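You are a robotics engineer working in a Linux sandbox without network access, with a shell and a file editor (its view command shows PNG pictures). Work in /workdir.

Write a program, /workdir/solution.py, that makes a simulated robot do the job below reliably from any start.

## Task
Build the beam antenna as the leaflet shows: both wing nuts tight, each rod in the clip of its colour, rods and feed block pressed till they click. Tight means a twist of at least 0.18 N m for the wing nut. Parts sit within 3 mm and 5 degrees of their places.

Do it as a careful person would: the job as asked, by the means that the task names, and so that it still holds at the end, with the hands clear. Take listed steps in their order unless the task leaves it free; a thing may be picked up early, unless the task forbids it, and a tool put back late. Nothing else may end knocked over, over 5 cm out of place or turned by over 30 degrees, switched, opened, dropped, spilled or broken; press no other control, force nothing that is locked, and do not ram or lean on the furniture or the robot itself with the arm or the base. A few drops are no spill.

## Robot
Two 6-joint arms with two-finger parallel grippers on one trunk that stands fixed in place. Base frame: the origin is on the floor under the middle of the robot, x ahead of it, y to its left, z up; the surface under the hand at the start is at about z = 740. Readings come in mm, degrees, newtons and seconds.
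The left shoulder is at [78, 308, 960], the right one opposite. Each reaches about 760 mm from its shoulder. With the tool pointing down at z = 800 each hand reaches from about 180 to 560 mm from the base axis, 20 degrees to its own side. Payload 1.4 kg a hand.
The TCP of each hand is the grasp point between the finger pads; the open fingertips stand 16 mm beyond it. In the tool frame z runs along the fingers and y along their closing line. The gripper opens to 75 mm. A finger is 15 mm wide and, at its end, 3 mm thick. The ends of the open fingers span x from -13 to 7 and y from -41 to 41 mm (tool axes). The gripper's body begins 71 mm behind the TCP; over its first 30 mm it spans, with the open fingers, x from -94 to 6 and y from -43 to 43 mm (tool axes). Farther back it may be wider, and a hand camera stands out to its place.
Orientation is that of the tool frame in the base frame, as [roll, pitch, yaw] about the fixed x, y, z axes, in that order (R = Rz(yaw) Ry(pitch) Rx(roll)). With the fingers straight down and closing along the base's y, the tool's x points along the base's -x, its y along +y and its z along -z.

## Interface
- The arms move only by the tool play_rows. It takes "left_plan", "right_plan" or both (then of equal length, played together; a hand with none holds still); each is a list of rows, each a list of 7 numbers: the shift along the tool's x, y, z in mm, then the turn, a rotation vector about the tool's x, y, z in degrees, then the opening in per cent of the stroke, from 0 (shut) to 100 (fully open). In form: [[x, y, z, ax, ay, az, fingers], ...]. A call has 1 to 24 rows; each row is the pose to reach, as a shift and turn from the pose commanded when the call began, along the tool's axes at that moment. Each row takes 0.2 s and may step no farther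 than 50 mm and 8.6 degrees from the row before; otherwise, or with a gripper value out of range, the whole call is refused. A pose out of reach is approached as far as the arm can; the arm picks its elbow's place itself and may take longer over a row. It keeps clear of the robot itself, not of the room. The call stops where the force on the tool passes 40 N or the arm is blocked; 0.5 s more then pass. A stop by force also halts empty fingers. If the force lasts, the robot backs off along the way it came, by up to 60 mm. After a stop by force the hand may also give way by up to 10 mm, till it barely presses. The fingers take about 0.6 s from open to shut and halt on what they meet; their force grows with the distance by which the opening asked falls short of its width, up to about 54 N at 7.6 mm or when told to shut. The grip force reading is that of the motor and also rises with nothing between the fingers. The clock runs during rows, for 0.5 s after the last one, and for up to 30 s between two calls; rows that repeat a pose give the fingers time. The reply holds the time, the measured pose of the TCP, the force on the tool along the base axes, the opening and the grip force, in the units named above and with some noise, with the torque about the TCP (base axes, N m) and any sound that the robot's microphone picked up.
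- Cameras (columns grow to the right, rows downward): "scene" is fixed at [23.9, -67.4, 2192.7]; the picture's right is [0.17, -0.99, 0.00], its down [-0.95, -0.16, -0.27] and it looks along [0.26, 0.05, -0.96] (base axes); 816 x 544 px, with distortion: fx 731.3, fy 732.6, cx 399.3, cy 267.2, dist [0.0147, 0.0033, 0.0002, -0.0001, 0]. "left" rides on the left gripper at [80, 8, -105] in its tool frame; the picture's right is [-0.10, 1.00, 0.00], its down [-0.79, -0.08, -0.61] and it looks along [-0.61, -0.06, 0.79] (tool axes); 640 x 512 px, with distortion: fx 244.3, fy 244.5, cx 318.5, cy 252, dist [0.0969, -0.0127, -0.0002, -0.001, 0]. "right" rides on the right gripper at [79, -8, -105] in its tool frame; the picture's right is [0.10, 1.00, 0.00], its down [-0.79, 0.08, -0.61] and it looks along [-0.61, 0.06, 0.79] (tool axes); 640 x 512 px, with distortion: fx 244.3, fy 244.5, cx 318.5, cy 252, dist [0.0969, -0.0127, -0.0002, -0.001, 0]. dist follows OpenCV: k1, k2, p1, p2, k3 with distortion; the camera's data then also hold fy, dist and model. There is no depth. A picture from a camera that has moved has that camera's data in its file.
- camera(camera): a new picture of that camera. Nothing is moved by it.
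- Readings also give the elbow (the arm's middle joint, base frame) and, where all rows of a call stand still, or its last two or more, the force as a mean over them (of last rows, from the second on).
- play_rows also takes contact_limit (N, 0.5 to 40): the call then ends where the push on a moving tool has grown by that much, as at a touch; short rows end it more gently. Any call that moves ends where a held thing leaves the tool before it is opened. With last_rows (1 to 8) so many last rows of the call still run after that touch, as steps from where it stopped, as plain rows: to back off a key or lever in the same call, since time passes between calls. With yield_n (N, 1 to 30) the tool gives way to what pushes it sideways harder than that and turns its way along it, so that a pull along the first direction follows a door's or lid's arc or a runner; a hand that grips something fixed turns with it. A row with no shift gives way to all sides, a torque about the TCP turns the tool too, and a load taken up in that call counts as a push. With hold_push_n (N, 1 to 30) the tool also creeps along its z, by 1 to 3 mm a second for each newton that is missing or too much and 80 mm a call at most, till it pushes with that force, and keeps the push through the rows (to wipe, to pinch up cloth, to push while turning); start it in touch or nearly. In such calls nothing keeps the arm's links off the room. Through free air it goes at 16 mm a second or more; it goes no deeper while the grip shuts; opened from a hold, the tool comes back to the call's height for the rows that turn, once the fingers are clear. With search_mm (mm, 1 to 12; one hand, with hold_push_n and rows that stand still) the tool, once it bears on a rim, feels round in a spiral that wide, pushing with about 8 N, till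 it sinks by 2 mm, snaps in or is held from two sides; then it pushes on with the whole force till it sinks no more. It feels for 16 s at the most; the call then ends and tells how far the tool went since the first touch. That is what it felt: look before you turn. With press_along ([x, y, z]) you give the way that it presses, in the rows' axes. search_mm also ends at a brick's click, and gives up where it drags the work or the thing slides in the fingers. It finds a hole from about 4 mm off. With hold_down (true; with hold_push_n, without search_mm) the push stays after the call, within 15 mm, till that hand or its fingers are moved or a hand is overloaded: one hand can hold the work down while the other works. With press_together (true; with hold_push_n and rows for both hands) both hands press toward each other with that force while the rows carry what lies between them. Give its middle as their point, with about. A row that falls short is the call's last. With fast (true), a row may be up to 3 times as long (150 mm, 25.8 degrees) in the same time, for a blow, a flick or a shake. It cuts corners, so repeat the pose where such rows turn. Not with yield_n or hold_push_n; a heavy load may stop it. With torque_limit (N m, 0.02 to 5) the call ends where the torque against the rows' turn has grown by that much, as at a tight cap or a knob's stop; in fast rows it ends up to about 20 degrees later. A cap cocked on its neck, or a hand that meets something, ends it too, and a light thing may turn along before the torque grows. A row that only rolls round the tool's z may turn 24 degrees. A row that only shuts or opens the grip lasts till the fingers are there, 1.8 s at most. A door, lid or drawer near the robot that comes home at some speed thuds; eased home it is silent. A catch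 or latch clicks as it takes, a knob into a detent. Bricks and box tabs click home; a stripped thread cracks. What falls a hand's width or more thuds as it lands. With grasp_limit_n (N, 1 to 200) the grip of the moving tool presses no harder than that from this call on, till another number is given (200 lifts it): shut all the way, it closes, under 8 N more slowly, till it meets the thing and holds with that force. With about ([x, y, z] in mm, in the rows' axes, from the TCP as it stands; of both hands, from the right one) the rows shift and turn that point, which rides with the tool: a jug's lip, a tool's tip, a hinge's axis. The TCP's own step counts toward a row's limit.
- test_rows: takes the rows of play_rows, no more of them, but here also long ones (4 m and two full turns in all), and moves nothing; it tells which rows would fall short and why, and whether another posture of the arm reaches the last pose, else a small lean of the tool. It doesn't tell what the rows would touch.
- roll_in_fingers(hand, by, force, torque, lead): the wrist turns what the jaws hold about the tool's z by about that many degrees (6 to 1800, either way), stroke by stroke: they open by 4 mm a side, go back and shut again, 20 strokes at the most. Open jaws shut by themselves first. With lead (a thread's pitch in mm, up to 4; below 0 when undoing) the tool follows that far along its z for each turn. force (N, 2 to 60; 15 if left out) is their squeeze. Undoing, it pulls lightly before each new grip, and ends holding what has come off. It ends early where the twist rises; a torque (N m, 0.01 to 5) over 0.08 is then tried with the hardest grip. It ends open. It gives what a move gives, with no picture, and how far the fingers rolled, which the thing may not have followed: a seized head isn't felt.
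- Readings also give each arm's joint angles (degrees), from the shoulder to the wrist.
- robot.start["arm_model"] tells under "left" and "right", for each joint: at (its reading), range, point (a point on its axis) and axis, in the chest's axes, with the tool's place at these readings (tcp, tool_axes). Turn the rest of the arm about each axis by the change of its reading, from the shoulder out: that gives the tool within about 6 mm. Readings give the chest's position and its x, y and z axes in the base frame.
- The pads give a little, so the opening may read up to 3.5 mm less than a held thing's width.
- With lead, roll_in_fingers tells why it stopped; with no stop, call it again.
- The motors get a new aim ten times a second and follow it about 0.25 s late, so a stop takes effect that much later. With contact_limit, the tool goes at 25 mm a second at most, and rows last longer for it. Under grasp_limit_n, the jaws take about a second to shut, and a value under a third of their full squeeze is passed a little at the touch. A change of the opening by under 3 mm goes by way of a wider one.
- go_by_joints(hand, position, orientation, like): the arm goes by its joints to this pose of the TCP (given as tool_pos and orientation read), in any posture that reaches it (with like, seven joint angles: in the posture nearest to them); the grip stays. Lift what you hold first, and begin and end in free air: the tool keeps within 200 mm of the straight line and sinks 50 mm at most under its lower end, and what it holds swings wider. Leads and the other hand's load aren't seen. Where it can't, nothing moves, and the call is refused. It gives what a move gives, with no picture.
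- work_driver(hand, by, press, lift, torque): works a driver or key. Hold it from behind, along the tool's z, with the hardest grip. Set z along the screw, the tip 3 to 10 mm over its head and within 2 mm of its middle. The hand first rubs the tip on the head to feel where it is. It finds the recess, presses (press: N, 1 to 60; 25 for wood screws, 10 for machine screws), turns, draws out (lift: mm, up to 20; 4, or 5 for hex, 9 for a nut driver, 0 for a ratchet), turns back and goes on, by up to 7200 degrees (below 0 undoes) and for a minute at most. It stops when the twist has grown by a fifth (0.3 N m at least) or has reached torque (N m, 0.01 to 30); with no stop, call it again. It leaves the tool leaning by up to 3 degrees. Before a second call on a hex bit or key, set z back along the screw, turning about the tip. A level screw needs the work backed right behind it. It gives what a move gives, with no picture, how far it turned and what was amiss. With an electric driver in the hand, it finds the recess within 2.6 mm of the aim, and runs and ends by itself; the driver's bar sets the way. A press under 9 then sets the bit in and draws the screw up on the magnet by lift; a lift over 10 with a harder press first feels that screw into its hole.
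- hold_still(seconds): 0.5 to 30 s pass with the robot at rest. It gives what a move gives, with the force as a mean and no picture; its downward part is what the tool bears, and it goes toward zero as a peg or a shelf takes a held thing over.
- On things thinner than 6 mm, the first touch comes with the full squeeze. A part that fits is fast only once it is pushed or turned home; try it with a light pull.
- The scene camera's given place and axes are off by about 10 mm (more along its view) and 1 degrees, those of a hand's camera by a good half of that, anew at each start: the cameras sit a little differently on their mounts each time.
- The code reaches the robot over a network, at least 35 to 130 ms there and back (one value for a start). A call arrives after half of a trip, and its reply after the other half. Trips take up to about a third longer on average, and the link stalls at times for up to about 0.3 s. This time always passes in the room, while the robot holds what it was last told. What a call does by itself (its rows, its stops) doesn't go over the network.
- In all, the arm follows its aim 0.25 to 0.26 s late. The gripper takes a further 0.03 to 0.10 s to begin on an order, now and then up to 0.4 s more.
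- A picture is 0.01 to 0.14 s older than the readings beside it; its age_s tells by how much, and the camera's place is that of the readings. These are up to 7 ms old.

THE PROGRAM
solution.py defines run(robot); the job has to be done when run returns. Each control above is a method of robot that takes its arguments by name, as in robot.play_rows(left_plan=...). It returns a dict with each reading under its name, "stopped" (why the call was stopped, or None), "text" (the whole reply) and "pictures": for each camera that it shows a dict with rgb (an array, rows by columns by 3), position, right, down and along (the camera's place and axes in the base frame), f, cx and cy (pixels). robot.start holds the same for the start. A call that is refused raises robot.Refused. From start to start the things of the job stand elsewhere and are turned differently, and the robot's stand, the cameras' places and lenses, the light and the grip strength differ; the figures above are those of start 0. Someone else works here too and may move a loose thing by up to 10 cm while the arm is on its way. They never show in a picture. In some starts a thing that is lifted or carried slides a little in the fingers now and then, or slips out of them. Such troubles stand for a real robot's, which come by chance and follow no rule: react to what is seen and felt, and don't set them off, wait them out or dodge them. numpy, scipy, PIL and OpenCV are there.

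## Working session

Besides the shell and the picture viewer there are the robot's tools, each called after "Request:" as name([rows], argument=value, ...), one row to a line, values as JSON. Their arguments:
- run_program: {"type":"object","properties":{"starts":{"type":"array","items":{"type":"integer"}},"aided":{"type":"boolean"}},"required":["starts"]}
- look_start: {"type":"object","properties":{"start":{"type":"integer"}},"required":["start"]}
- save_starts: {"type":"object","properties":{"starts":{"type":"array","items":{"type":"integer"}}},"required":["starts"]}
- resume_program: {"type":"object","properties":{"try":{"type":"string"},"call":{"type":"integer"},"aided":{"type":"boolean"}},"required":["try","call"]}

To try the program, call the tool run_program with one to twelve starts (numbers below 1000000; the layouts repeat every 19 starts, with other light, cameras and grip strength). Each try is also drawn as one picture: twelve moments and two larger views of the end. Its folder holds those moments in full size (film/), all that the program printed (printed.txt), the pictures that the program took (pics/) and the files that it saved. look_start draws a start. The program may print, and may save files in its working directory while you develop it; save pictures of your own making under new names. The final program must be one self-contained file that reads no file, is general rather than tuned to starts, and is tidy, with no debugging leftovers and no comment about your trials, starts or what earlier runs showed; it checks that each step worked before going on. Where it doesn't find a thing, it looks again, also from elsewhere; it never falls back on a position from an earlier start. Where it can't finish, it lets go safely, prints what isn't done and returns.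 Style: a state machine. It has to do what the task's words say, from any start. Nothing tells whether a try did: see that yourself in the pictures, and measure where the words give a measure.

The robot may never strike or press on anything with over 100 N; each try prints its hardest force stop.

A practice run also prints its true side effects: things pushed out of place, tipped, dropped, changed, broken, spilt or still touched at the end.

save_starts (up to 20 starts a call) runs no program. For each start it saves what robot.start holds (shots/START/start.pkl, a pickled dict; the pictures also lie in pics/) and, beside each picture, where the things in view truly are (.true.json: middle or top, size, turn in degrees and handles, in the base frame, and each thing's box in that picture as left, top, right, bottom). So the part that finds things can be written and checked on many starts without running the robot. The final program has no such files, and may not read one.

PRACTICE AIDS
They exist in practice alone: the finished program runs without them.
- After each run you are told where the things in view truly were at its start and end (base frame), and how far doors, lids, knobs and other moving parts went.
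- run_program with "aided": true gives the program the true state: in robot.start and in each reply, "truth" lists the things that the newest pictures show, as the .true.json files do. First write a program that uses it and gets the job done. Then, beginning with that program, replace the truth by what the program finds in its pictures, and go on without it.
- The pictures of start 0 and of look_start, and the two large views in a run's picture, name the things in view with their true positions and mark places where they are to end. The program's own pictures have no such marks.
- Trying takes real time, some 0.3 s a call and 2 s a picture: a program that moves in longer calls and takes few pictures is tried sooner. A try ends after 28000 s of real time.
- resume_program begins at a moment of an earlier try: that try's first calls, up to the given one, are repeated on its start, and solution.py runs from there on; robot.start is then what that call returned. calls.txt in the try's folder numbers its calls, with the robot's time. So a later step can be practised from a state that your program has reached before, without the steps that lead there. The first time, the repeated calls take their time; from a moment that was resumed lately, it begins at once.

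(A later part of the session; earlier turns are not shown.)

View /workdir/runs/032_start70/film.png

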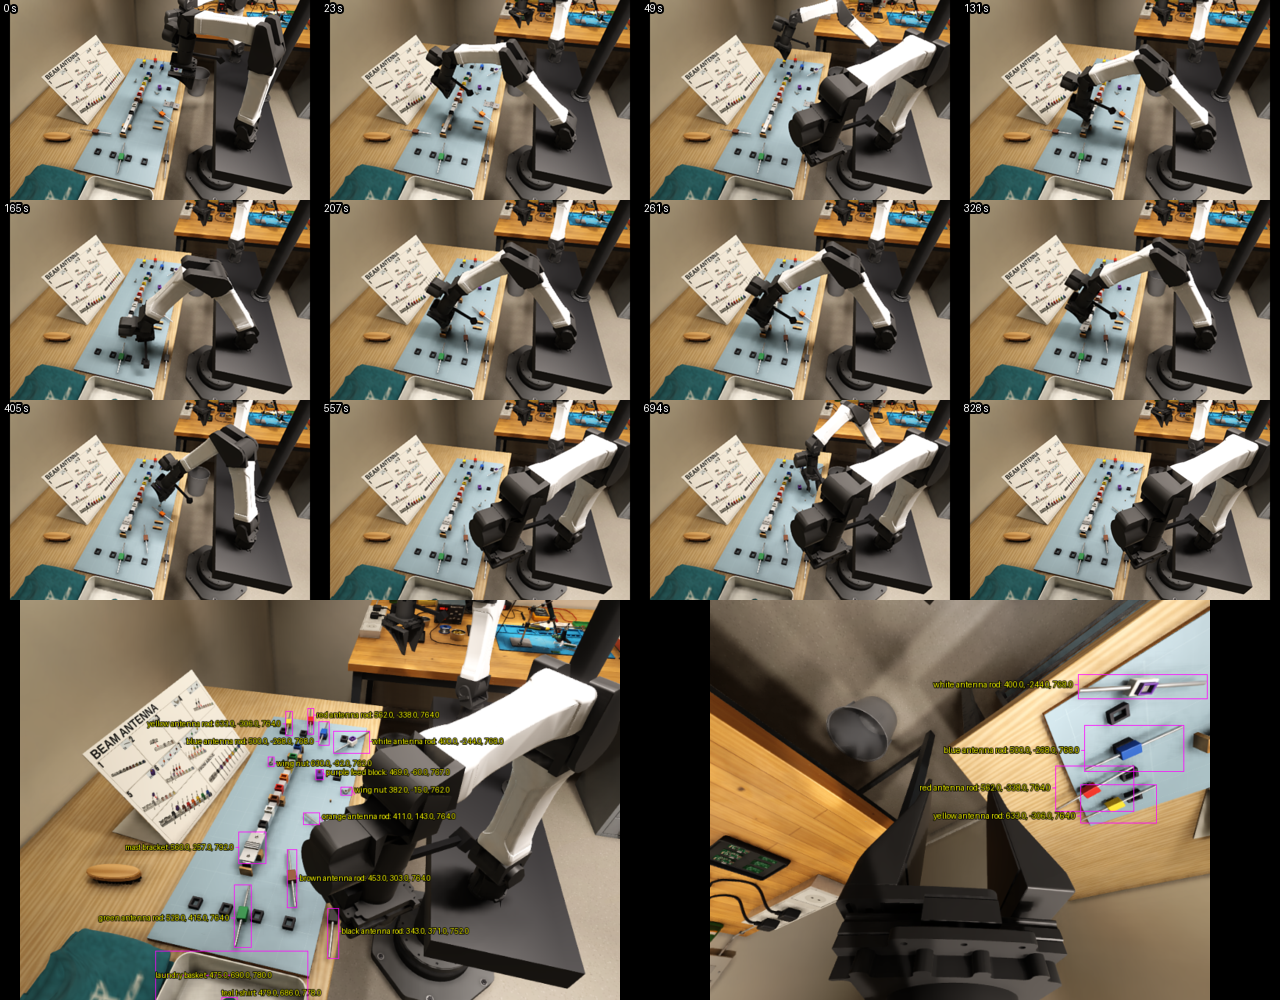

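View /workdir/runs/032_start74/film.png

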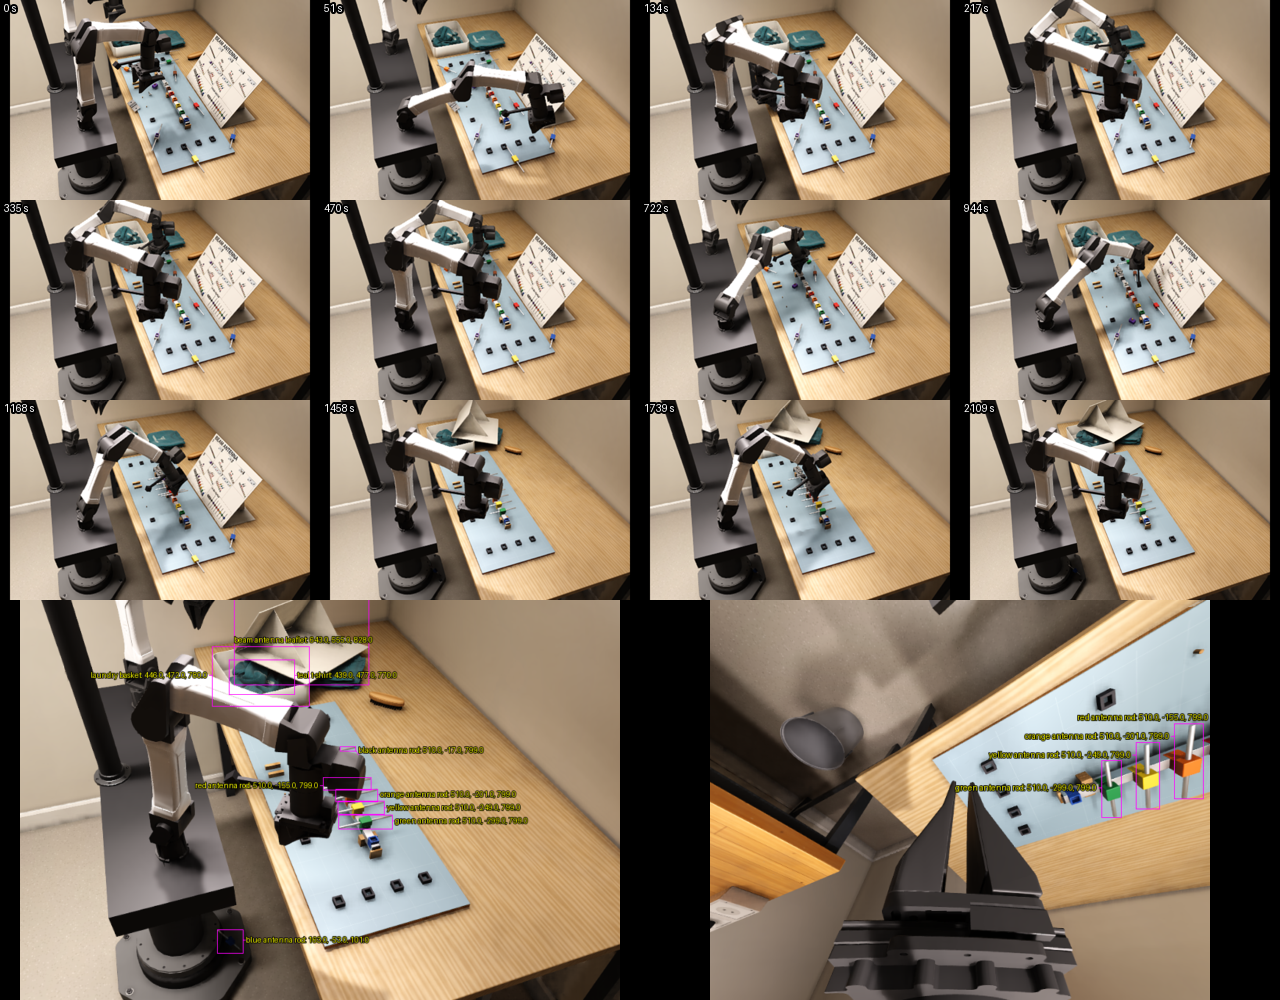

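```bash
cd /workdir && ls runs/032_start70 runs/032_start74 && ls runs/032_start70/pics | wc -l && cat dev/calls.py | head -60; cat dev/show.py | head -50; cat dev/drive.py; head -c 1500 runs/032_start70/calls.txt
```

```text
runs/032_start70:
calls.txt
film
film.png
pics
printed.txt
solution.py

runs/032_start74:
calls.txt
film
film.png
pics
printed.txt
solution.py
324
import pickle,sys,numpy as np
np.set_printoptions(precision=1,suppress=True,linewidth=200)
C=pickle.load(open(f'/workdir/runs/{sys.argv[1]}/calls.pkl','rb'))
for n in range(int(sys.argv[2]),int(sys.argv[3])+1):
    name,k,r=C[n-1]
    if name=='camera': print(n,'cam'); continue
    h=k.get('hand') or ('left' if 'left_plan' in k else 'right'); p=np.array(k.get(h+'_plan',[[0]*7]))
    print(n,h[0],name[:4],len(p),p[-1],'->',r[h+'_tool_pos'],'w',r[h+'_grip_width'],r[h+'_finger_force'],'F',r[h+'_wrist_force'],r.get('heard') or '',(r['stopped'] or '')[:70],'OOR' if 'out of reach' in r['text'] else '')
"""show.py RUN n1 n2 ..: crops round the hand of the views at these calls"""
from exp import *
run=sys.argv[1]; a=[x for x in sys.argv[2:] if not x.startswith('-')]; full='-f' in sys.argv; bare='-b' in sys.argv; want=list(map(int,a)); ims=[]
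R=[int(x[2:]) for x in sys.argv if x.startswith('-r')]; R=R[0] if R else 60
with open(f'/workdir/runs/{run}/views.pkl','rb') as f:
    while True:
        try: d=pickle.load(f)
        except EOFError: break
        N=d['note']
        if N['n'] in want:
            v=unpack(d); items=[(shape_of(N['load'][0]),v.tool@N['load'][1])] if N['load'] else [(shape_of(N['name']),N['loose'][N['name']])] if N['name'] in N['loose'] else []
            im=draw(v,[] if bare else items,1 if full else 200/R,None if full else around(v,carry(v.tool,(0,0,25)),R),gain=1.3)
            cv2.putText(im,str(N['n']),(4,16),0,.6,(0,0,255),2); ims.append(im)
        if N['n']>max(want): break
c=min(len(ims),2 if full else 4); ims+=[ims[0]*0]*(-len(ims)%c)
cv2.imwrite('/workdir/v/s.png',np.vstack([np.hstack(ims[i:i+c]) for i in range(0,len(ims),c)]))
"""runs the real state machine with logs and checkpoints"""
from exp import *
import resource
class Stop(BaseException): pass
def install(R,stop=None):
    def log(*a):
        if a[0]=='STATE':
            st,b=a[1:]; R.log('==',st.name,b.name if st.name not in('CHOOSE','SEEK') else '',f'cpu {time.process_time():.0f}')
            if st.name in('CHOOSE','TIGHTEN','INSERT','START_NUT','SEEK','CARRY'): save(R,b,st)
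            if R.truth and st.name in('CHOOSE','TIGHTEN','INSERT','SEEK') and b.name: R.log('   truth',*truth_of(R,b.name))
            if stop and stop(b,st): raise Stop
            return
        if a[0]=='look':
            v=a[-1]; a=a[:-1]; b=R.builder; keep(v,dict(n=R.n,name=b.name,load=b.arm.load,loose=dict(b.bench.loose),boom=b.bench.boom,mounted=dict(b.bench.mounted),opening=b.arm.opening))
        if a[0]=='TROUBLE' and not isinstance(a[1],Trouble): R.log(traceback.format_exc()); R.events.insert(0,f'{R.n}:CRASH {a[1]!r}')
        if a[0] in('TROUBLE','LOST'): R.events.append(f"{R.n}:{a[0][0]} {str(a[1])[:50]}")
        R.log('  ',*a)
    LOG[0]=log; R.events=[]
def truth_of(R,name):
    k={'bracket':'bracket','feed':'feed'}.get(name,name.split()[0]); b=R.origin
    return [((np.array(t['centre'])-b).tolist(),t['yaw'],t['tilt']) for t in R.truth if k in t['name']]
def save(R,b,st):
    tabs={k:(g.places,g.table) for k,g in b.grasps.items()}; r=b.route; views=b.views; d=None
    for g in b.grasps.values(): g.places=g.table=None
    for a in b.arms: a.robot=None; a.reply={k:v for k,v in a.reply.items() if k not in('pictures','truth')}
    b.robot=None; b.views=[]; b.route=r and (r.name,r.early,r.away_from)
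    os.makedirs('cp',exist_ok=True); pickle.dump((b,st),open(f'cp/{R.n}.pkl','wb'))
    for k,g in b.grasps.items(): g.places,g.table=tabs[k]
    for a in b.arms: a.robot=R
    b.robot=R; b.route=r; b.views=views
def load_cp(path,R=None):
    b,st=pickle.load(open(path,'rb')); b.robot=R
    for a in b.arms: a.robot=R
    if b.route and b.route[0] in b.todo:
        n,early,away=b.route; b.route=Route(b.grasps[kind_of(n)],b.bench,n,b.todo[:b.todo.index(n)] if early else (),away)
    else: b.route=None
    return b,st
def driver(resume=None,stop=None):
    def run(robot):
        R=Rec(robot); install(R,stop); s=int(os.getcwd().split('start')[-1]); st=State.LOCATE
        from truth import layout
        R.origin=layout(s)[1]; R.events=[]
        try:
            if resume: b,st=load_cp(f'/workdir/runs/{resume[0]}/cp/{resume[1]}.pkl',R); R.n=resume[1]
            else: b=Builder(R)
            R.builder=b; b.run(st)
        except Stop: print('stopped')
        except Exception: R.log(traceback.format_exc()); print(traceback.format_exc()[-400:])
        R.save(); print('cpu',round(time.process_time()),'MB',resource.getrusage(0).ru_maxrss//1024,*R.events[:6],sep=' ')
    return run
1 5.4 s go_by_joints
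2 7.0 s go_by_joints
3 10.3 s play_rows
4 10.4 s camera
5 14.1 s play_rows
6 14.2 s camera
7 16.8 s play_rows
8 16.9 s camera
9 22.6 s play_rows
10 22.7 s camera
11 25.2 s play_rows
12 25.3 s camera
13 27.8 s play_rows
14 28.0 s camera
15 31.6 s play_rows
16 32.4 s go_by_joints
17 36.0 s play_rows
18 36.1 s camera
19 39.9 s play_rows
20 40.0 s camera
21 42.6 s play_rows
22 42.7 s camera
23 46.1 s play_rows
24 46.2 s camera
25 48.7 s play_rows
26 48.8 s camera
27 51.5 s play_rows
28 51.5 s camera
29 84.8 s play_rows
30 84.8 s camera
31 88.3 s play_rows
32 88.4 s camera
33 103.6 s play_rows
34 104.4 s go_by_joints
35 109.8 s play_rows
36 111.6 s play_rows
37 111.7 s camera
38 113.3 s play_rows
39 114.7 s play_rows
40 115.9 s play_rows
41 117.1 s play_rows
42 118.3 s play_rows
43 119.5 s play_rows
44 120.7 s play_rows
45 122.3 s play_rows
46 122.4 s camera
47 124.3 s play_rows
48 124.4 s camera
49 126.7 s play_rows
50 131.1 s play_rows
51 131.2 s camera
52 132.9 s play_rows
53 133.0 s camera
54 135.6 s play_rows
55 135.7 s camera
56 136.9 s play_rows
57 138.1 s play_rows
58 139.5 s play_rows
59 141.5 s play_rows
60 141.6 s camera
61 146.4 s play_rows
62 148.2 s play_rows
63 148.3 s camera
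64 149.8 s play_rows
65 151.0 s play_rows
66 152.8 s play_rows
67 154.0 s play_rows
68 155.6 s play_rows
69 155.7 s camera
70 157.6 s play_rows
71 157.7 s camera
72 159.7 s play_rows
73 163.5 s play_rows
74 163.6 s camera
75 165.3 s play_rows
76 166.7 s play_rows
77 168.1 s
```

```bash
cd /workdir && awk '$2>1150 && $2<1470' runs/032_start74/calls.txt | awk '{printf "%s:%s:%s ", $1,$2,substr($4,1,2)}'; echo; ls runs/032_start74/pics | head -8; cat runs/032_start74/pics/$(ls runs/032_start74/pics | grep json | sed -n 10p); ls runs/032_start74/film; grep -v "s play_rows$\|s camera$\|s go_by_joints$" runs/032_start74/calls.txt | head
```

```text
597:1153.8:pl 598:1155.7:pl 599:1155.8:ca 600:1157.4:pl 601:1158.8:pl 602:1160.5:pl 603:1160.6:ca 604:1162.5:pl 605:1162.7:ca 606:1168.3:pl 607:1168.4:ca 608:1170.4:pl 609:1170.6:ca 610:1172.9:pl 611:1173.1:ca 612:1174.4:pl 613:1175.6:pl 614:1177.1:pl 615:1178.4:pl 616:1180.5:pl 617:1180.6:ca 618:1185.2:pl 619:1187.0:pl 620:1187.2:ca 621:1188.5:pl 622:1190.0:pl 623:1191.6:pl 624:1191.8:ca 625:1193.7:pl 626:1193.9:ca 627:1195.8:pl 628:1199.9:pl 629:1200.1:ca 630:1202.2:pl 631:1202.3:ca 632:1204.8:pl 633:1205.0:ca 634:1206.3:pl 635:1207.6:pl 636:1208.8:pl 637:1210.9:pl 638:1211.0:ca 639:1215.2:pl 640:1216.1:go 641:1220.3:pl 642:1222.2:pl 643:1222.3:ca 644:1223.9:pl 645:1225.3:pl 646:1226.6:pl 647:1228.2:pl 648:1228.4:ca 649:1230.6:pl 650:1230.8:ca 651:1234.2:pl 652:1234.3:ca 653:1235.9:pl 654:1237.5:pl 655:1238.8:pl 656:1240.8:pl 657:1241.0:ca 658:1245.5:pl 659:1246.4:go 660:1251.8:pl 661:1254.1:pl 662:1256.0:pl 663:1256.1:ca 664:1257.7:pl 665:1259.1:pl 666:1260.8:pl 667:1260.9:ca 668:1262.9:pl 669:1263.1:ca 670:1268.7:pl 671:1270.1:pl 672:1270.3:ca 673:1272.3:pl 674:1272.4:ca 675:1274.8:pl 676:1275.0:ca 677:1276.3:pl 678:1277.5:pl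 679:1278.9:pl 680:1280.3:pl 681:1282.4:pl 682:1282.5:ca 683:1286.9:pl 684:1288.8:pl 685:1289.0:ca 686:1290.5:pl 687:1292.2:pl 688:1293.4:pl 689:1295.1:pl 690:1295.2:ca 691:1297.2:pl 692:1297.3:ca 693:1303.0:pl 694:1303.8:pl 695:1304.0:ca 696:1306.5:pl 697:1310.0:pl 698:1311.4:pl 699:1313.7:pl 700:1313.9:ca 701:1319.5:pl 702:1320.3:go 703:1324.6:pl 704:1324.8:ca 705:1328.2:pl 706:1328.3:ca 707:1335.9:pl 708:1336.0:ca 709:1338.8:pl 710:1339.0:ca 711:1341.6:pl 712:1341.8:ca 713:1344.8:pl 714:1345.0:ca 715:1378.8:pl 716:1379.0:ca 717:1383.0:pl 718:1383.1:ca 719:1387.3:pl 720:1388.2:go 721:1393.9:pl 722:1394.1:ca 723:1429.3:pl 724:1430.2:go 725:1432.6:pl 726:1433.4:go 727:1435.9:pl 728:1436.8:go 729:1438.9:pl 730:1439.0:ca 731:1442.2:pl 732:1443.1:go 733:1446.4:pl 734:1446.6:ca 735:1450.1:pl 736:1450.3:ca 737:1458.1:pl 738:1459.0:go 739:1464.4:pl 740:1466.1:pl 741:1466.2:ca 
000_left.json
000_left.png
000_right.json
000_right.png
000_scene.json
000_scene.png
005_left.json
005_left.png
{"position": [277.0, -230.3, 981.2], "right": [-0.3203, 0.9469, 0.0291], "down": [0.6966, 0.2145, 0.6846], "along": [0.642, 0.2396, -0.7283], "f": 244.3, "cx": 318.5, "cy": 252.0, "fy": 244.5, "dist": [0.0969, -0.0127, -0.0002, -0.001, 0], "model": "radial", "age_s": 0.023}00_0s.png
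01_51s.png
02_134s.png
03_217s.png
04_335s.png
05_470s.png
06_722s.png
07_944s.png
08_1168s.png
09_1458s.png
10_1739s.png
11_2109s.png
```

```bash
cd /workdir && cat src/g_arm.py
```

```text
# ---------------------------------------------------------------------------- one arm

BACK_OFF, RISE, SKY = 32.0, 26.0, 90.0


class Trouble(Exception):
    """A step did not work as planned."""


def read_pose(reply, side):
    T = shift(reply[side + "_tool_pos"])
    T[:3, :3] = Rotation.from_euler("xyz", reply[side + "_orientation"], degrees=True).as_matrix()
    return T


def row_lengths(poses):
    """The steps between these poses, as shares of the longest step that a row may take."""
    steps = differences(poses[1:], poses[:-1])
    return np.maximum(np.linalg.norm(steps[:, :3], axis=1) / 50, np.linalg.norm(steps[:, 3:], axis=1) / 8.6)


class Arm:
    """Moves one hand to true poses on the bench, allowing for the soft joints and their friction."""

    STIFFNESS = np.radians([80, 80, 80, 10, 10, 10])
    FRICTION = np.array([[-0.24, -0.85, -0.55, -0.35, -0.3, -0.3], [0.26, 0.85, 0.4, 0.35, 0.3, 0.33]])
    TUCKED = np.array([0, 5, 95, 76, 90, 0.0])

    def __init__(self, robot, side, bench):
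        self.robot, self.side, self.bench, self.sign = robot, side, bench, 1 if side == "left" else -1
        self.chain = Chain(robot.start["arm_model"][side], np.array(robot.start["chest position"]))
        self.mount = inverse(read_pose(robot.start, side)) @ View(robot.start["pictures"][side]).pose
        self.calibration = Calibration(self.chain, np.eye(4), self.mount)
        self.correction, self.load, self.clicked = np.eye(4), None, False
        self.parking = self.TUCKED + [40 * self.sign * self.chain.axes[0, 2], 0, 0, 0, 0, 0]
        self.take(robot.start)
        self.aim, self.asked, self.aim_known = self.joints, STROKE, False

    def take(self, reply):
        self.reply = reply
        self.joints = self.chain.solve(read_pose(reply, self.side)[None])[0]
        self.opening = float(reply[self.side + "_grip_width"])
        self.force = np.array(reply[self.side + "_wrist_force"], float)
        self.torque = np.array(reply[self.side + "_torque"], float)
        self.clicked |= any(sound in str(reply.get("heard")) for sound in ("snap", "click"))

    @property
    def slack(self):
        return self.aim - self.joints

    @property
    def pose(self):
        return self.correction @ self.calibration.tools(self.joints, self.slack)[0]

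    @property
    def base(self):
        return carry(self.calibration.stand, self.chain.points[0])

    def solve(self, poses, slack=0.0):
        return self.calibration.joints(inverse(self.correction) @ np.reshape(poses, (-1, 4, 4)), slack)

    def poses(self, joints):
        return self.correction @ self.calibration.tools(joints)

    def room(self, poses):
        return self.chain.room(self.solve(poses))

    def strain(self, tools):
        """A cost for rows of tool poses, and the ways to and from them, that grows as the joints near their limits.

        A stretched elbow costs extra, as the hand is then less steady.
        """
        back, room, elbow = inverse(self.calibration.stand), np.full(len(tools), np.inf), np.full(len(tools), np.inf)
        for moved in (tools, tools @ shift(0, 0, -BACK_OFF), shift(0, 0, RISE) @ tools):
            if (near := room > 0).any():
                joints = self.chain.solve(back @ moved[near]) - self.calibration.usual_errors
                room[near] = np.minimum(room[near], self.chain.room(joints) + (0 if moved is tools else 2))
                elbow[near] = np.minimum(elbow[near], joints[:, 2])
        costs = (np.maximum(0, 16 - room) / 14) ** 2 + 0.4 * np.maximum(0, 4 - room)
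        costs += (np.maximum(0, 62 - elbow) / 26) ** 2
        return np.where(room > 0, costs, np.inf)

    def balls(self, opening=None):
        """The balls that cover the hand and its load."""
        hand = hand_balls(round(self.opening if opening is None else max(opening, self.opening)))
        return hand if self.load is None else np.vstack([hand, part_balls(*self.load)])

    def effort(self, joints, force, point=(0, 0, 0), torque=(0, 0, 0)):
        """How far the aim must lead these joints to put this force at a point of the tool, and this torque."""
        tool, axes, points = self.chain.forward(joints)
        back = self.calibration.stand[:3, :3].T
        lever = (tool[:, :3, :3] @ np.array(point, float) + tool[:, :3, 3])[:, None] - points
        moment = cross(lever, (np.array(force, float) @ back.T).reshape(-1, 1, 3)) / 1000 + back @ np.array(torque)
        return (axes * moment).sum(2) / self.STIFFNESS

    def jump(self, joints):
        """Goes to a posture in free air by an absolute order, after which the aim is known exactly."""
        tool = self.chain.forward(joints)[0][0]
        like = np.zeros(7)
        like[self.chain.used] = joints
        self.take(self.robot.go_by_joints(
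            hand=self.side, position=tool[:3, 3].tolist(), like=like.tolist(),
            orientation=Rotation.from_matrix(tool[:3, :3]).as_euler("xyz", degrees=True).tolist()))
        self.aim, self.aim_known = np.array(joints, float), not self.reply["stopped"]

    def play(self, aims, opening=None, **options):
        """Plays rows through these aims of the joints, with more rows where the steps are too long.

        The fingers open at once, but close only when the arm has arrived.
        """
        aims = np.vstack([self.aim, aims])
        while (lengths := row_lengths(self.chain.forward(aims)[0])).max() > 0.97:
            long = np.flatnonzero(lengths > 0.97)
            aims = np.insert(aims, long + 1, (aims[long] + aims[long + 1]) / 2, axis=0)
        opening = self.asked if opening is None else opening
        aims, openings = aims[1:], np.where((aims[:-1] == aims[-1]).all(1), opening, max(opening, self.asked))
        while len(aims):
            tools = self.chain.forward(np.vstack([self.aim, aims[:24]]))[0]
            steps = differences(inverse(tools[0]) @ tools[1:], np.eye(4)[None])
            steps = steps[:np.argmax(np.r_[np.linalg.norm(steps[:, 3:], axis=1), 999] > 168)]
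            rows = np.c_[steps, 100 * openings[:len(steps)] / STROKE].round(4).tolist()
            self.asked = openings[len(rows) - 1]
            self.take(self.robot.play_rows(**{self.side + "_plan": rows}, **options))
            if self.reply["stopped"] or "out of reach" in self.reply["text"]:
                self.aim, self.aim_known = self.joints, False
                raise Trouble(f"the {self.side} arm stopped: {self.reply['stopped'] or 'out of reach'}")
            self.aim, aims, openings = aims[len(rows) - 1], aims[len(rows):], openings[len(rows):]

    def grip(self, opening, rows=3):
        self.play([self.aim] * rows, opening)

    def lead(self, path):
        """How far the aim must lead each posture of a path for the joints to overcome their friction."""
        lead, anchor, leads = self.slack.clip(*self.FRICTION), self.joints, []
        for joints in path:
            moved = abs(joints - anchor) > 0.03
            lead = np.where(moved, np.where(joints > anchor, self.FRICTION[1], self.FRICTION[0]), lead)
            anchor = np.where(moved, joints, anchor)
            leads.append(lead)
        return np.array(leads)

    def travel(self, path, pace=0.8, opening=None, rest=1):
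        """Follows a path of postures from the present one, easing in and out; pace 1 is the top speed."""
        path = np.vstack([self.joints, path])
        bends = abs(np.diff(path[:, 2])) / 12
        gone = np.r_[0, np.cumsum(np.maximum(row_lengths(self.chain.forward(path)[0]), bends) + 1e-6)]
        ramp = 1 + 2.5 * min(1, pace + 0.2)
        count = int(np.ceil(gone[-1] / pace + ramp))
        k = np.arange(count) + 0.5
        speed = np.minimum(1, np.minimum(k / ramp, ((count - k) / (ramp + 0.5)) ** 1.5))
        steps = np.column_stack([np.interp(np.cumsum(speed) / speed.sum() * gone[-1], gone, q) for q in path.T])
        aims = steps + self.lead(steps)
        self.play(np.vstack([aims, *[aims[-1]] * rest]), opening)

    def transit(self, goal, opening=None, rises=3):
        """Goes to a posture through free air, on as low a way as clears everything. A long way begins with a rise."""
        if self.chain.room(goal[None])[0] < -6:
            raise Trouble(f"the {self.side} arm cannot reach there")
        if not self.aim_known:
            self.jump(self.joints)
        obstacles, balls, share = self.bench.obstacles(), self.balls(opening), np.linspace(0, 1, 49)[:, None]
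        far = norm((self.poses(goal)[0] - self.pose)[:3, 3]) > 70
        if rises == 3 and far and obstacles.clearance(self.pose, balls) < 15:
            self.lift_out()
        self.correction = np.eye(4)
        best = None
        for tuck, lift in ((0, 0), (0, 4), (0.15, 3), (0, 9), (0.3, 6), (0.1, 14), (0.5, 9), (0.8, 9), (1, 15)):
            wait = min(0.25, 0.012 * lift + 0.2 * tuck)
            path = self.joints + (goal - self.joints) * ease((share - wait) / (1 - 2 * wait))
            rise = ease(np.minimum(share, 1 - share) / 0.35)
            path += rise * (tuck * (self.TUCKED - path) * [0, 1, 1, 1, 1, 0] - [0, lift, 0, 0, 0, 0])
            poses = self.poses(path)
            gaps, gone = obstacles.clearance(poses, balls), np.r_[0, np.cumsum(row_lengths(poses))]
            wanted = np.minimum(14, np.minimum(gaps[0] + 12 * gone, gaps[-1] + 12 * (gone[-1] - gone)) - 1)
            lack = (wanted - gaps).max()
            if best is None or lack < best[0]:
                best = lack, path, (gaps - np.minimum(4 if rises else 1, wanted)).min()
            if lack <= 0:
                break
        if best[2] > -1:
            self.travel(best[1][1:], 0.85, opening, 2)
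        elif rises:
            self.lift_out()
            self.transit(goal, opening, rises - 1)
        else:
            raise Trouble(f"the {self.side} arm has no free way")

    def hover(self, pose, height, opening=None):
        """Goes to this height above a pose, or to a lower one if that is out of reach."""
        above = np.array([shift(0, 0, share * height) @ pose for share in (1, 0.7, 0.4)])
        self.transit(self.solve(above[np.argmax(np.minimum(self.room(above), 0))])[0], opening)

    def approach(self, goal, opening=None):
        """Goes to a pose near the work, from above unless the hand is already there."""
        off = difference(goal, self.pose)
        if norm(off[:3]) > 15 or norm(off[3:]) > 12 or not self.aim_known:
            self.hover(goal, RISE, opening)
        self.slide(goal, 0.35, opening, 2)

    def withdraw(self, step, pace):
        """Takes the open hand away by this shift. Where that is out of reach, it leans the hand or goes less far."""
        axis = unit(cross(self.pose[:3, 3] - self.base, Z))
        ways = np.array(list(itertools.product((1, 0.7, 0.4), (0, 4, -4, 8, -8, 13))))
        goals = np.array([nudge(self.pose, np.r_[share * step, lean * axis]) for share, lean in ways])
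        costs = np.maximum(0, -self.room(goals)) + 6 * (1 - ways[:, 0]) + abs(ways[:, 1]) / 6
        self.slide(goals[costs.argmin()], pace, rest=2)

    def rise(self, height=RISE, pace=0.35):
        self.withdraw(height * Z, pace)

    def back_off(self):
        self.withdraw(-BACK_OFF * self.pose[:3, 2], 0.3)

    def lift_out(self):
        """Lifts the hand and its load, first drawing them sideways from under anything above, or into reach."""
        obstacles, balls, pose = self.bench.obstacles(), self.balls(), self.pose

        def cost(way):
            out_of_reach = max(0, -self.room([shift(corner) @ pose for corner in way]).min())
            return obstacles.shortfall(pose, balls, [*way, way[-1] + SKY * Z]) + out_of_reach + norm(way[-1][:2]) / 60

        ways = [[RISE * Z]]
        if cost(ways[0]) > 0.5:
            for height, length, yaw in itertools.product((5, 12), (15, 30, 50, 80), range(0, 360, 30)):
                aside = carry(turn(yaw * Z), length * X)
                ways.append([height * Z, height * Z + aside, RISE * Z + aside])
        *via, goal = (shift(corner) @ pose for corner in min(ways, key=cost))
        note("lift out", len(ways), goal[:3, 3] - pose[:3, 3])
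        self.slide(goal, 0.2 if via else 0.35, rest=2, via=via)

    def let_go(self, opening):
        self.load = None
        self.grip(opening)

    def press(self, tool, force, point):
        """Presses straight down with a point of the tool, which meets firm ground when the tool has this pose."""
        joints = self.solve(tool)
        aim = joints[0] + self.effort(joints, -force * Z, point)[0]
        aim += 0.5 * self.lead(self.solve(shift(0, 0, -3) @ tool))[0] * (force > 0)
        self.play([self.aim + share * (aim - self.aim) for share in (0.35, 0.7, 1)])

    def park(self):
        if abs(self.joints - self.parking).max() > 4:
            self.transit(self.parking)

    def viewpoint(self, target, height, swing=0):
        """A posture with the hand at this height from which the camera looks as steeply as it can at the target."""
        azimuth, mount = heading(target - self.base), self.calibration.mount
        sight, poses, slants = unit(mount[:3, 2] - 0.38 * mount[:3, 1]), [], []
        for lean, back, side in itertools.product(range(0, 41, 8), (6, 0), (0, -25, 25)):
            T = turn(azimuth * Z) @ turn(-lean * Y) @ turn((swing + side) * Z) @ turn(back * Y) @ DOWN
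            ray, eye = T[:3, :3] @ sight, T[:3, :3] @ mount[:3, 3]
            distance = (height + eye[2] - target[2]) / max(-ray[2], 0.2)
            poses.append(shift(target - distance * ray - eye) @ T)
            slants.append(distance + abs(side))
        poses = np.array(poses)
        good = (self.room(poses) > 6) & (self.bench.obstacles().clearance(poses, self.balls(STROKE)) > 10)
        return self.solve(poses[np.argmin(np.where(good, slants, np.inf))])[0] if good.any() else None

    def line(self, start, goal):
        """The postures along a straight line between two poses."""
        count = int(3 * row_lengths(np.array([start, goal]))[0]) + 1
        return self.solve([blend(start, goal, (k + 1) / count) for k in range(count)])

    def slide(self, goal, pace=0.3, opening=None, rest=1, via=()):
        path = np.vstack([self.line(*ends) for ends in zip((self.pose, *via), (*via, goal))])
        if self.chain.room(path).min() < min(-6, self.chain.room(self.joints[None])[0] - 3):
            raise Trouble(f"the {self.side} arm cannot reach there")
        lead = self.lead(path)[-1]
        self.travel(path + self.solve(goal, lead) - path[-1], pace, opening, rest)

    def settle(self, goal, within=0.7, tries=4, point=(0, 0, 0), height=2.0):
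        """Nudges the joints, each from the side on which it rests, till a point of the tool is at its goal."""
        for attempt in range(tries + 1):
            off = difference(goal @ shift(point), self.pose @ shift(point))
            if attempt == tries or (norm(off[:2]) < within and abs(off[2]) < height and norm(off[3:]) < 1.5):
                return off
            error, due = self.nudges(off, point, np.array([within, within, height, 1.5, 1.5, 1.5]))
            lead = np.where(due, self.FRICTION[(error > 0).astype(int), range(6)], self.slack)
            lead = np.where(due & (self.slack * error > 0), (lead + self.slack) / 2, lead)
            play = self.calibration.errors(self.joints, lead) - self.calibration.errors(self.joints, self.slack)
            aim = self.joints + error - play[0] + lead
            self.play([self.aim + share * (aim - self.aim) for share in (0.6, 0.9, 1)])

    def nudges(self, off, point, tolerance):
        """The turns of as few joints as will do, for a small move of a point of the tool."""
        place = self.poses(self.joints + np.vstack([np.zeros(6), 0.1 * np.eye(6)])) @ shift(point)
        J = differences(place[1:], place[:1]).T / 0.1 / tolerance[:, None]
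        best = None
        for due in itertools.product((False, True), repeat=6):
            used = J * due
            error = np.linalg.solve(used.T @ used + 0.05 * np.eye(6), used.T @ (off / tolerance))
            flips = np.array(due) * (0.1 + 0.15 * (self.slack * error < 0))
            cost = norm(J @ error - off / tolerance) ** 2 + flips.sum() + 0.05 * error @ error
            if best is None or cost < best[0]:
                best = cost, error, np.array(due)
        return best[1:]

    def picture(self):
        picture = self.robot.camera(camera=self.side)["pictures"][self.side]
        self.joints = self.chain.solve((View(picture).pose @ inverse(self.mount))[None])[0]
        return picture

    def study_fingers(self, pictures, opening):
        """Finds how the camera sits on the hand from pictures of the empty fingers."""
        views = [View(picture) for picture in pictures]
        for view in views:
            view.pose = self.calibration.mount
        shape, eye, doubt = hand_shape(round(opening, 1)), views[0].pose[:3, 3], Calibration.DOUBT[30:]
        starts = sorted(itertools.product((0, -5, 5, -10, 10), (0, -4, 4, -8, 8), (0, -7, 7, -14, 14)), key=norm)
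        results = []
        for start in starts:
            results.append(fit(shape, shift(start), views, doubt, (6, 4, 2), prior=np.eye(4), most=120, pivot=eye))
            if len(results) > 6 and max(result[1] for result in results) > 0.78:
                break
        pose = max(results, key=lambda result: result[1])[0]
        pose, found, information = fit(shape, pose, views, doubt, (3, 2), prior=np.eye(4), pivot=eye)
        if found > 0.55:
            self.calibration.add_glance(inverse(pose) @ views[0].pose, information / len(views))
        return found

    def look(self, picture=None, learn=True):
        """Takes a picture and locates it on the bench, which also teaches the calibration and finds the boom."""
        view, calibration, bench = View(picture or self.picture()), self.calibration, self.bench
        view.pose, doubt = calibration.expect(self.joints, self.slack)
        if not learn:
            doubt = doubt + spread(1.5, 1.5, 2, 0.3, 0.3, 0.3)
        tool = view.pose @ inverse(calibration.mount)
        hide_hand(view, tool, self.opening, 3 if calibration.glances else 14)
        others = [(shape_of(self.load[0]), tool @ self.load[1])] if self.load else []
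        blur = 240 * np.sqrt(np.trace(doubt[:3, :3]) / 200 ** 2 + np.radians(1) ** 2 * np.trace(doubt[3:, 3:]))
        start = find_board(view, doubt) if blur > 9 else None
        pose, view.found, information, boom = bench.locate(view, doubt, (7, 4, 2), others, start)
        if view.found < 0.55:
            pose, view.found, information, boom = bench.locate(view, 9 * doubt, (14, 8, 4, 2), others, start)
        view.doubt = doubt
        if view.found > 0.52:
            view.pose, bench.boom = pose, boom
            view.doubt = np.linalg.inv(np.linalg.inv(doubt) + calibration.trust(information))
            if learn:
                calibration.add_sight(self.joints, self.slack, pose, information)
        self.correction = view.pose @ inverse(calibration.expect(self.joints, self.slack)[0])
        view.tool = view.pose @ inverse(calibration.mount)
        note("look", self.side, view.found, difference(pose, tool @ calibration.mount), "boom", carry(bench.boom, BOOM.middle) - BOOM.middle, view)
        return view

    def close_up(self, view):
        """The same picture in the tool's frame, for a look at what the fingers hold."""
        view = copy.copy(view)
        view.pose, view.doubt = self.calibration.mount, Calibration.GRAIN
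        hide_hand(view, np.eye(4), self.opening, 1)
        return view
```

```bash
cd /workdir && cat > dev/sheet.py <<'E'
"""sheet.py RUN from to [scale]: contact sheet of a run's own pictures"""
import sys,glob,cv2,numpy as np,os
run,a,b=sys.argv[1],int(sys.argv[2]),int(sys.argv[3]); s=float(sys.argv[4]) if len(sys.argv)>4 else .5
fs=[f for f in sorted(glob.glob(f'/workdir/runs/{run}/pics/*.png'),key=lambda f:int(os.path.basename(f).split('_')[0])) if a<=int(os.path.basename(f).split('_')[0])<=b]
ims=[]
for f in fs:
    im=cv2.resize(cv2.imread(f),(int(640*s),int(512*s)),interpolation=cv2.INTER_AREA); cv2.putText(im,os.path.basename(f)[:-4],(4,16),0,.5,(0,0,255),2); ims.append(im)
c=min(len(ims),int(1600/(640*s))); ims+=[ims[0]*0]*(-len(ims)%c)
cv2.imwrite('/workdir/v/s.png',np.vstack([np.hstack(ims[i:i+c]) for i in range(0,len(ims),c)]))
E
python dev/sheet.py 032_start74 676 724 .5
```

```text
(no output)
```

View /workdir/v/s.png

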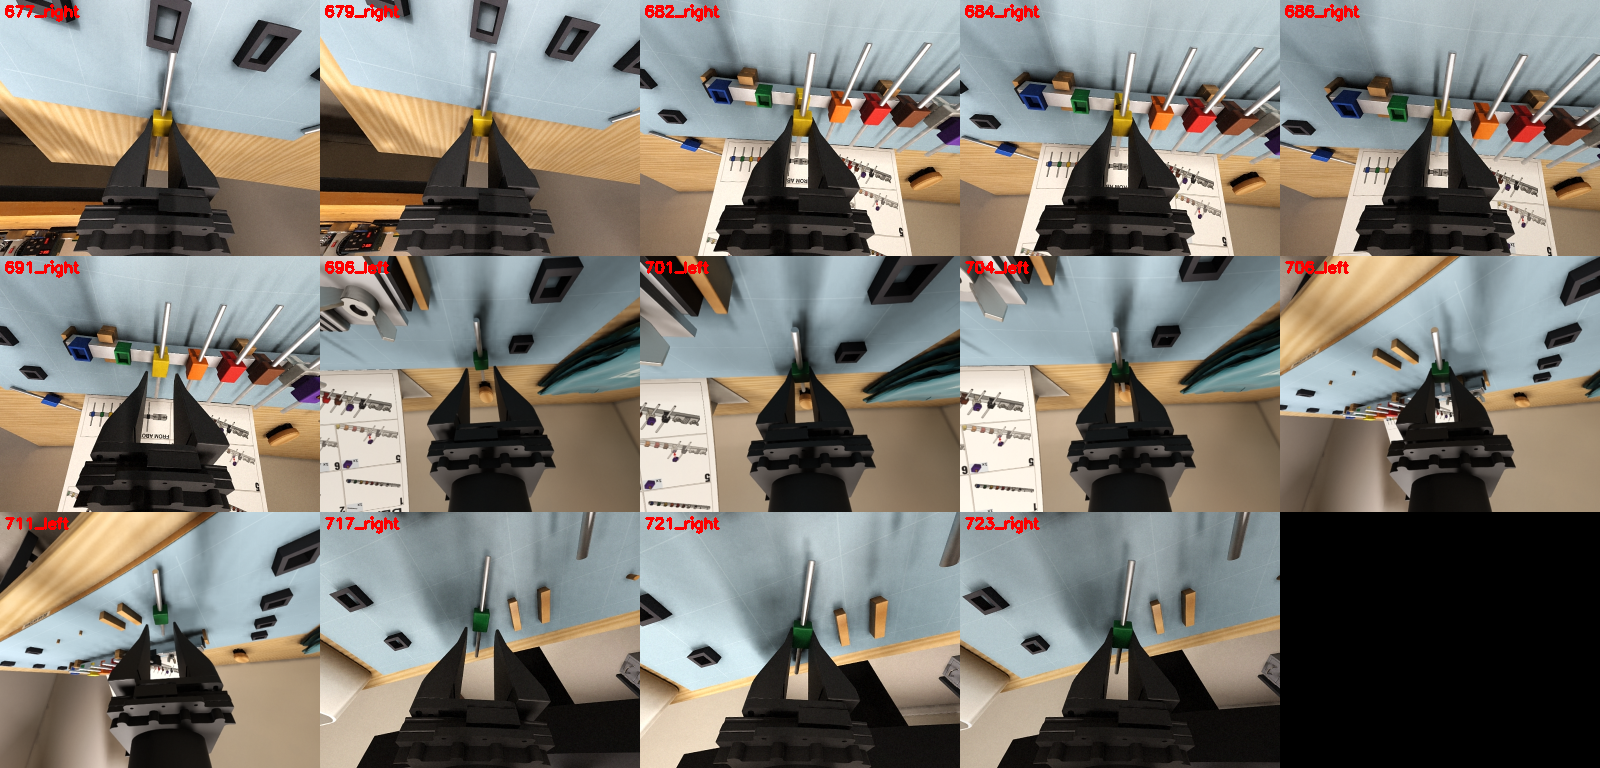

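```bash
cd /workdir && python dev/sheet.py 032_start74 724 790 .5
```

```text
(no output)
```

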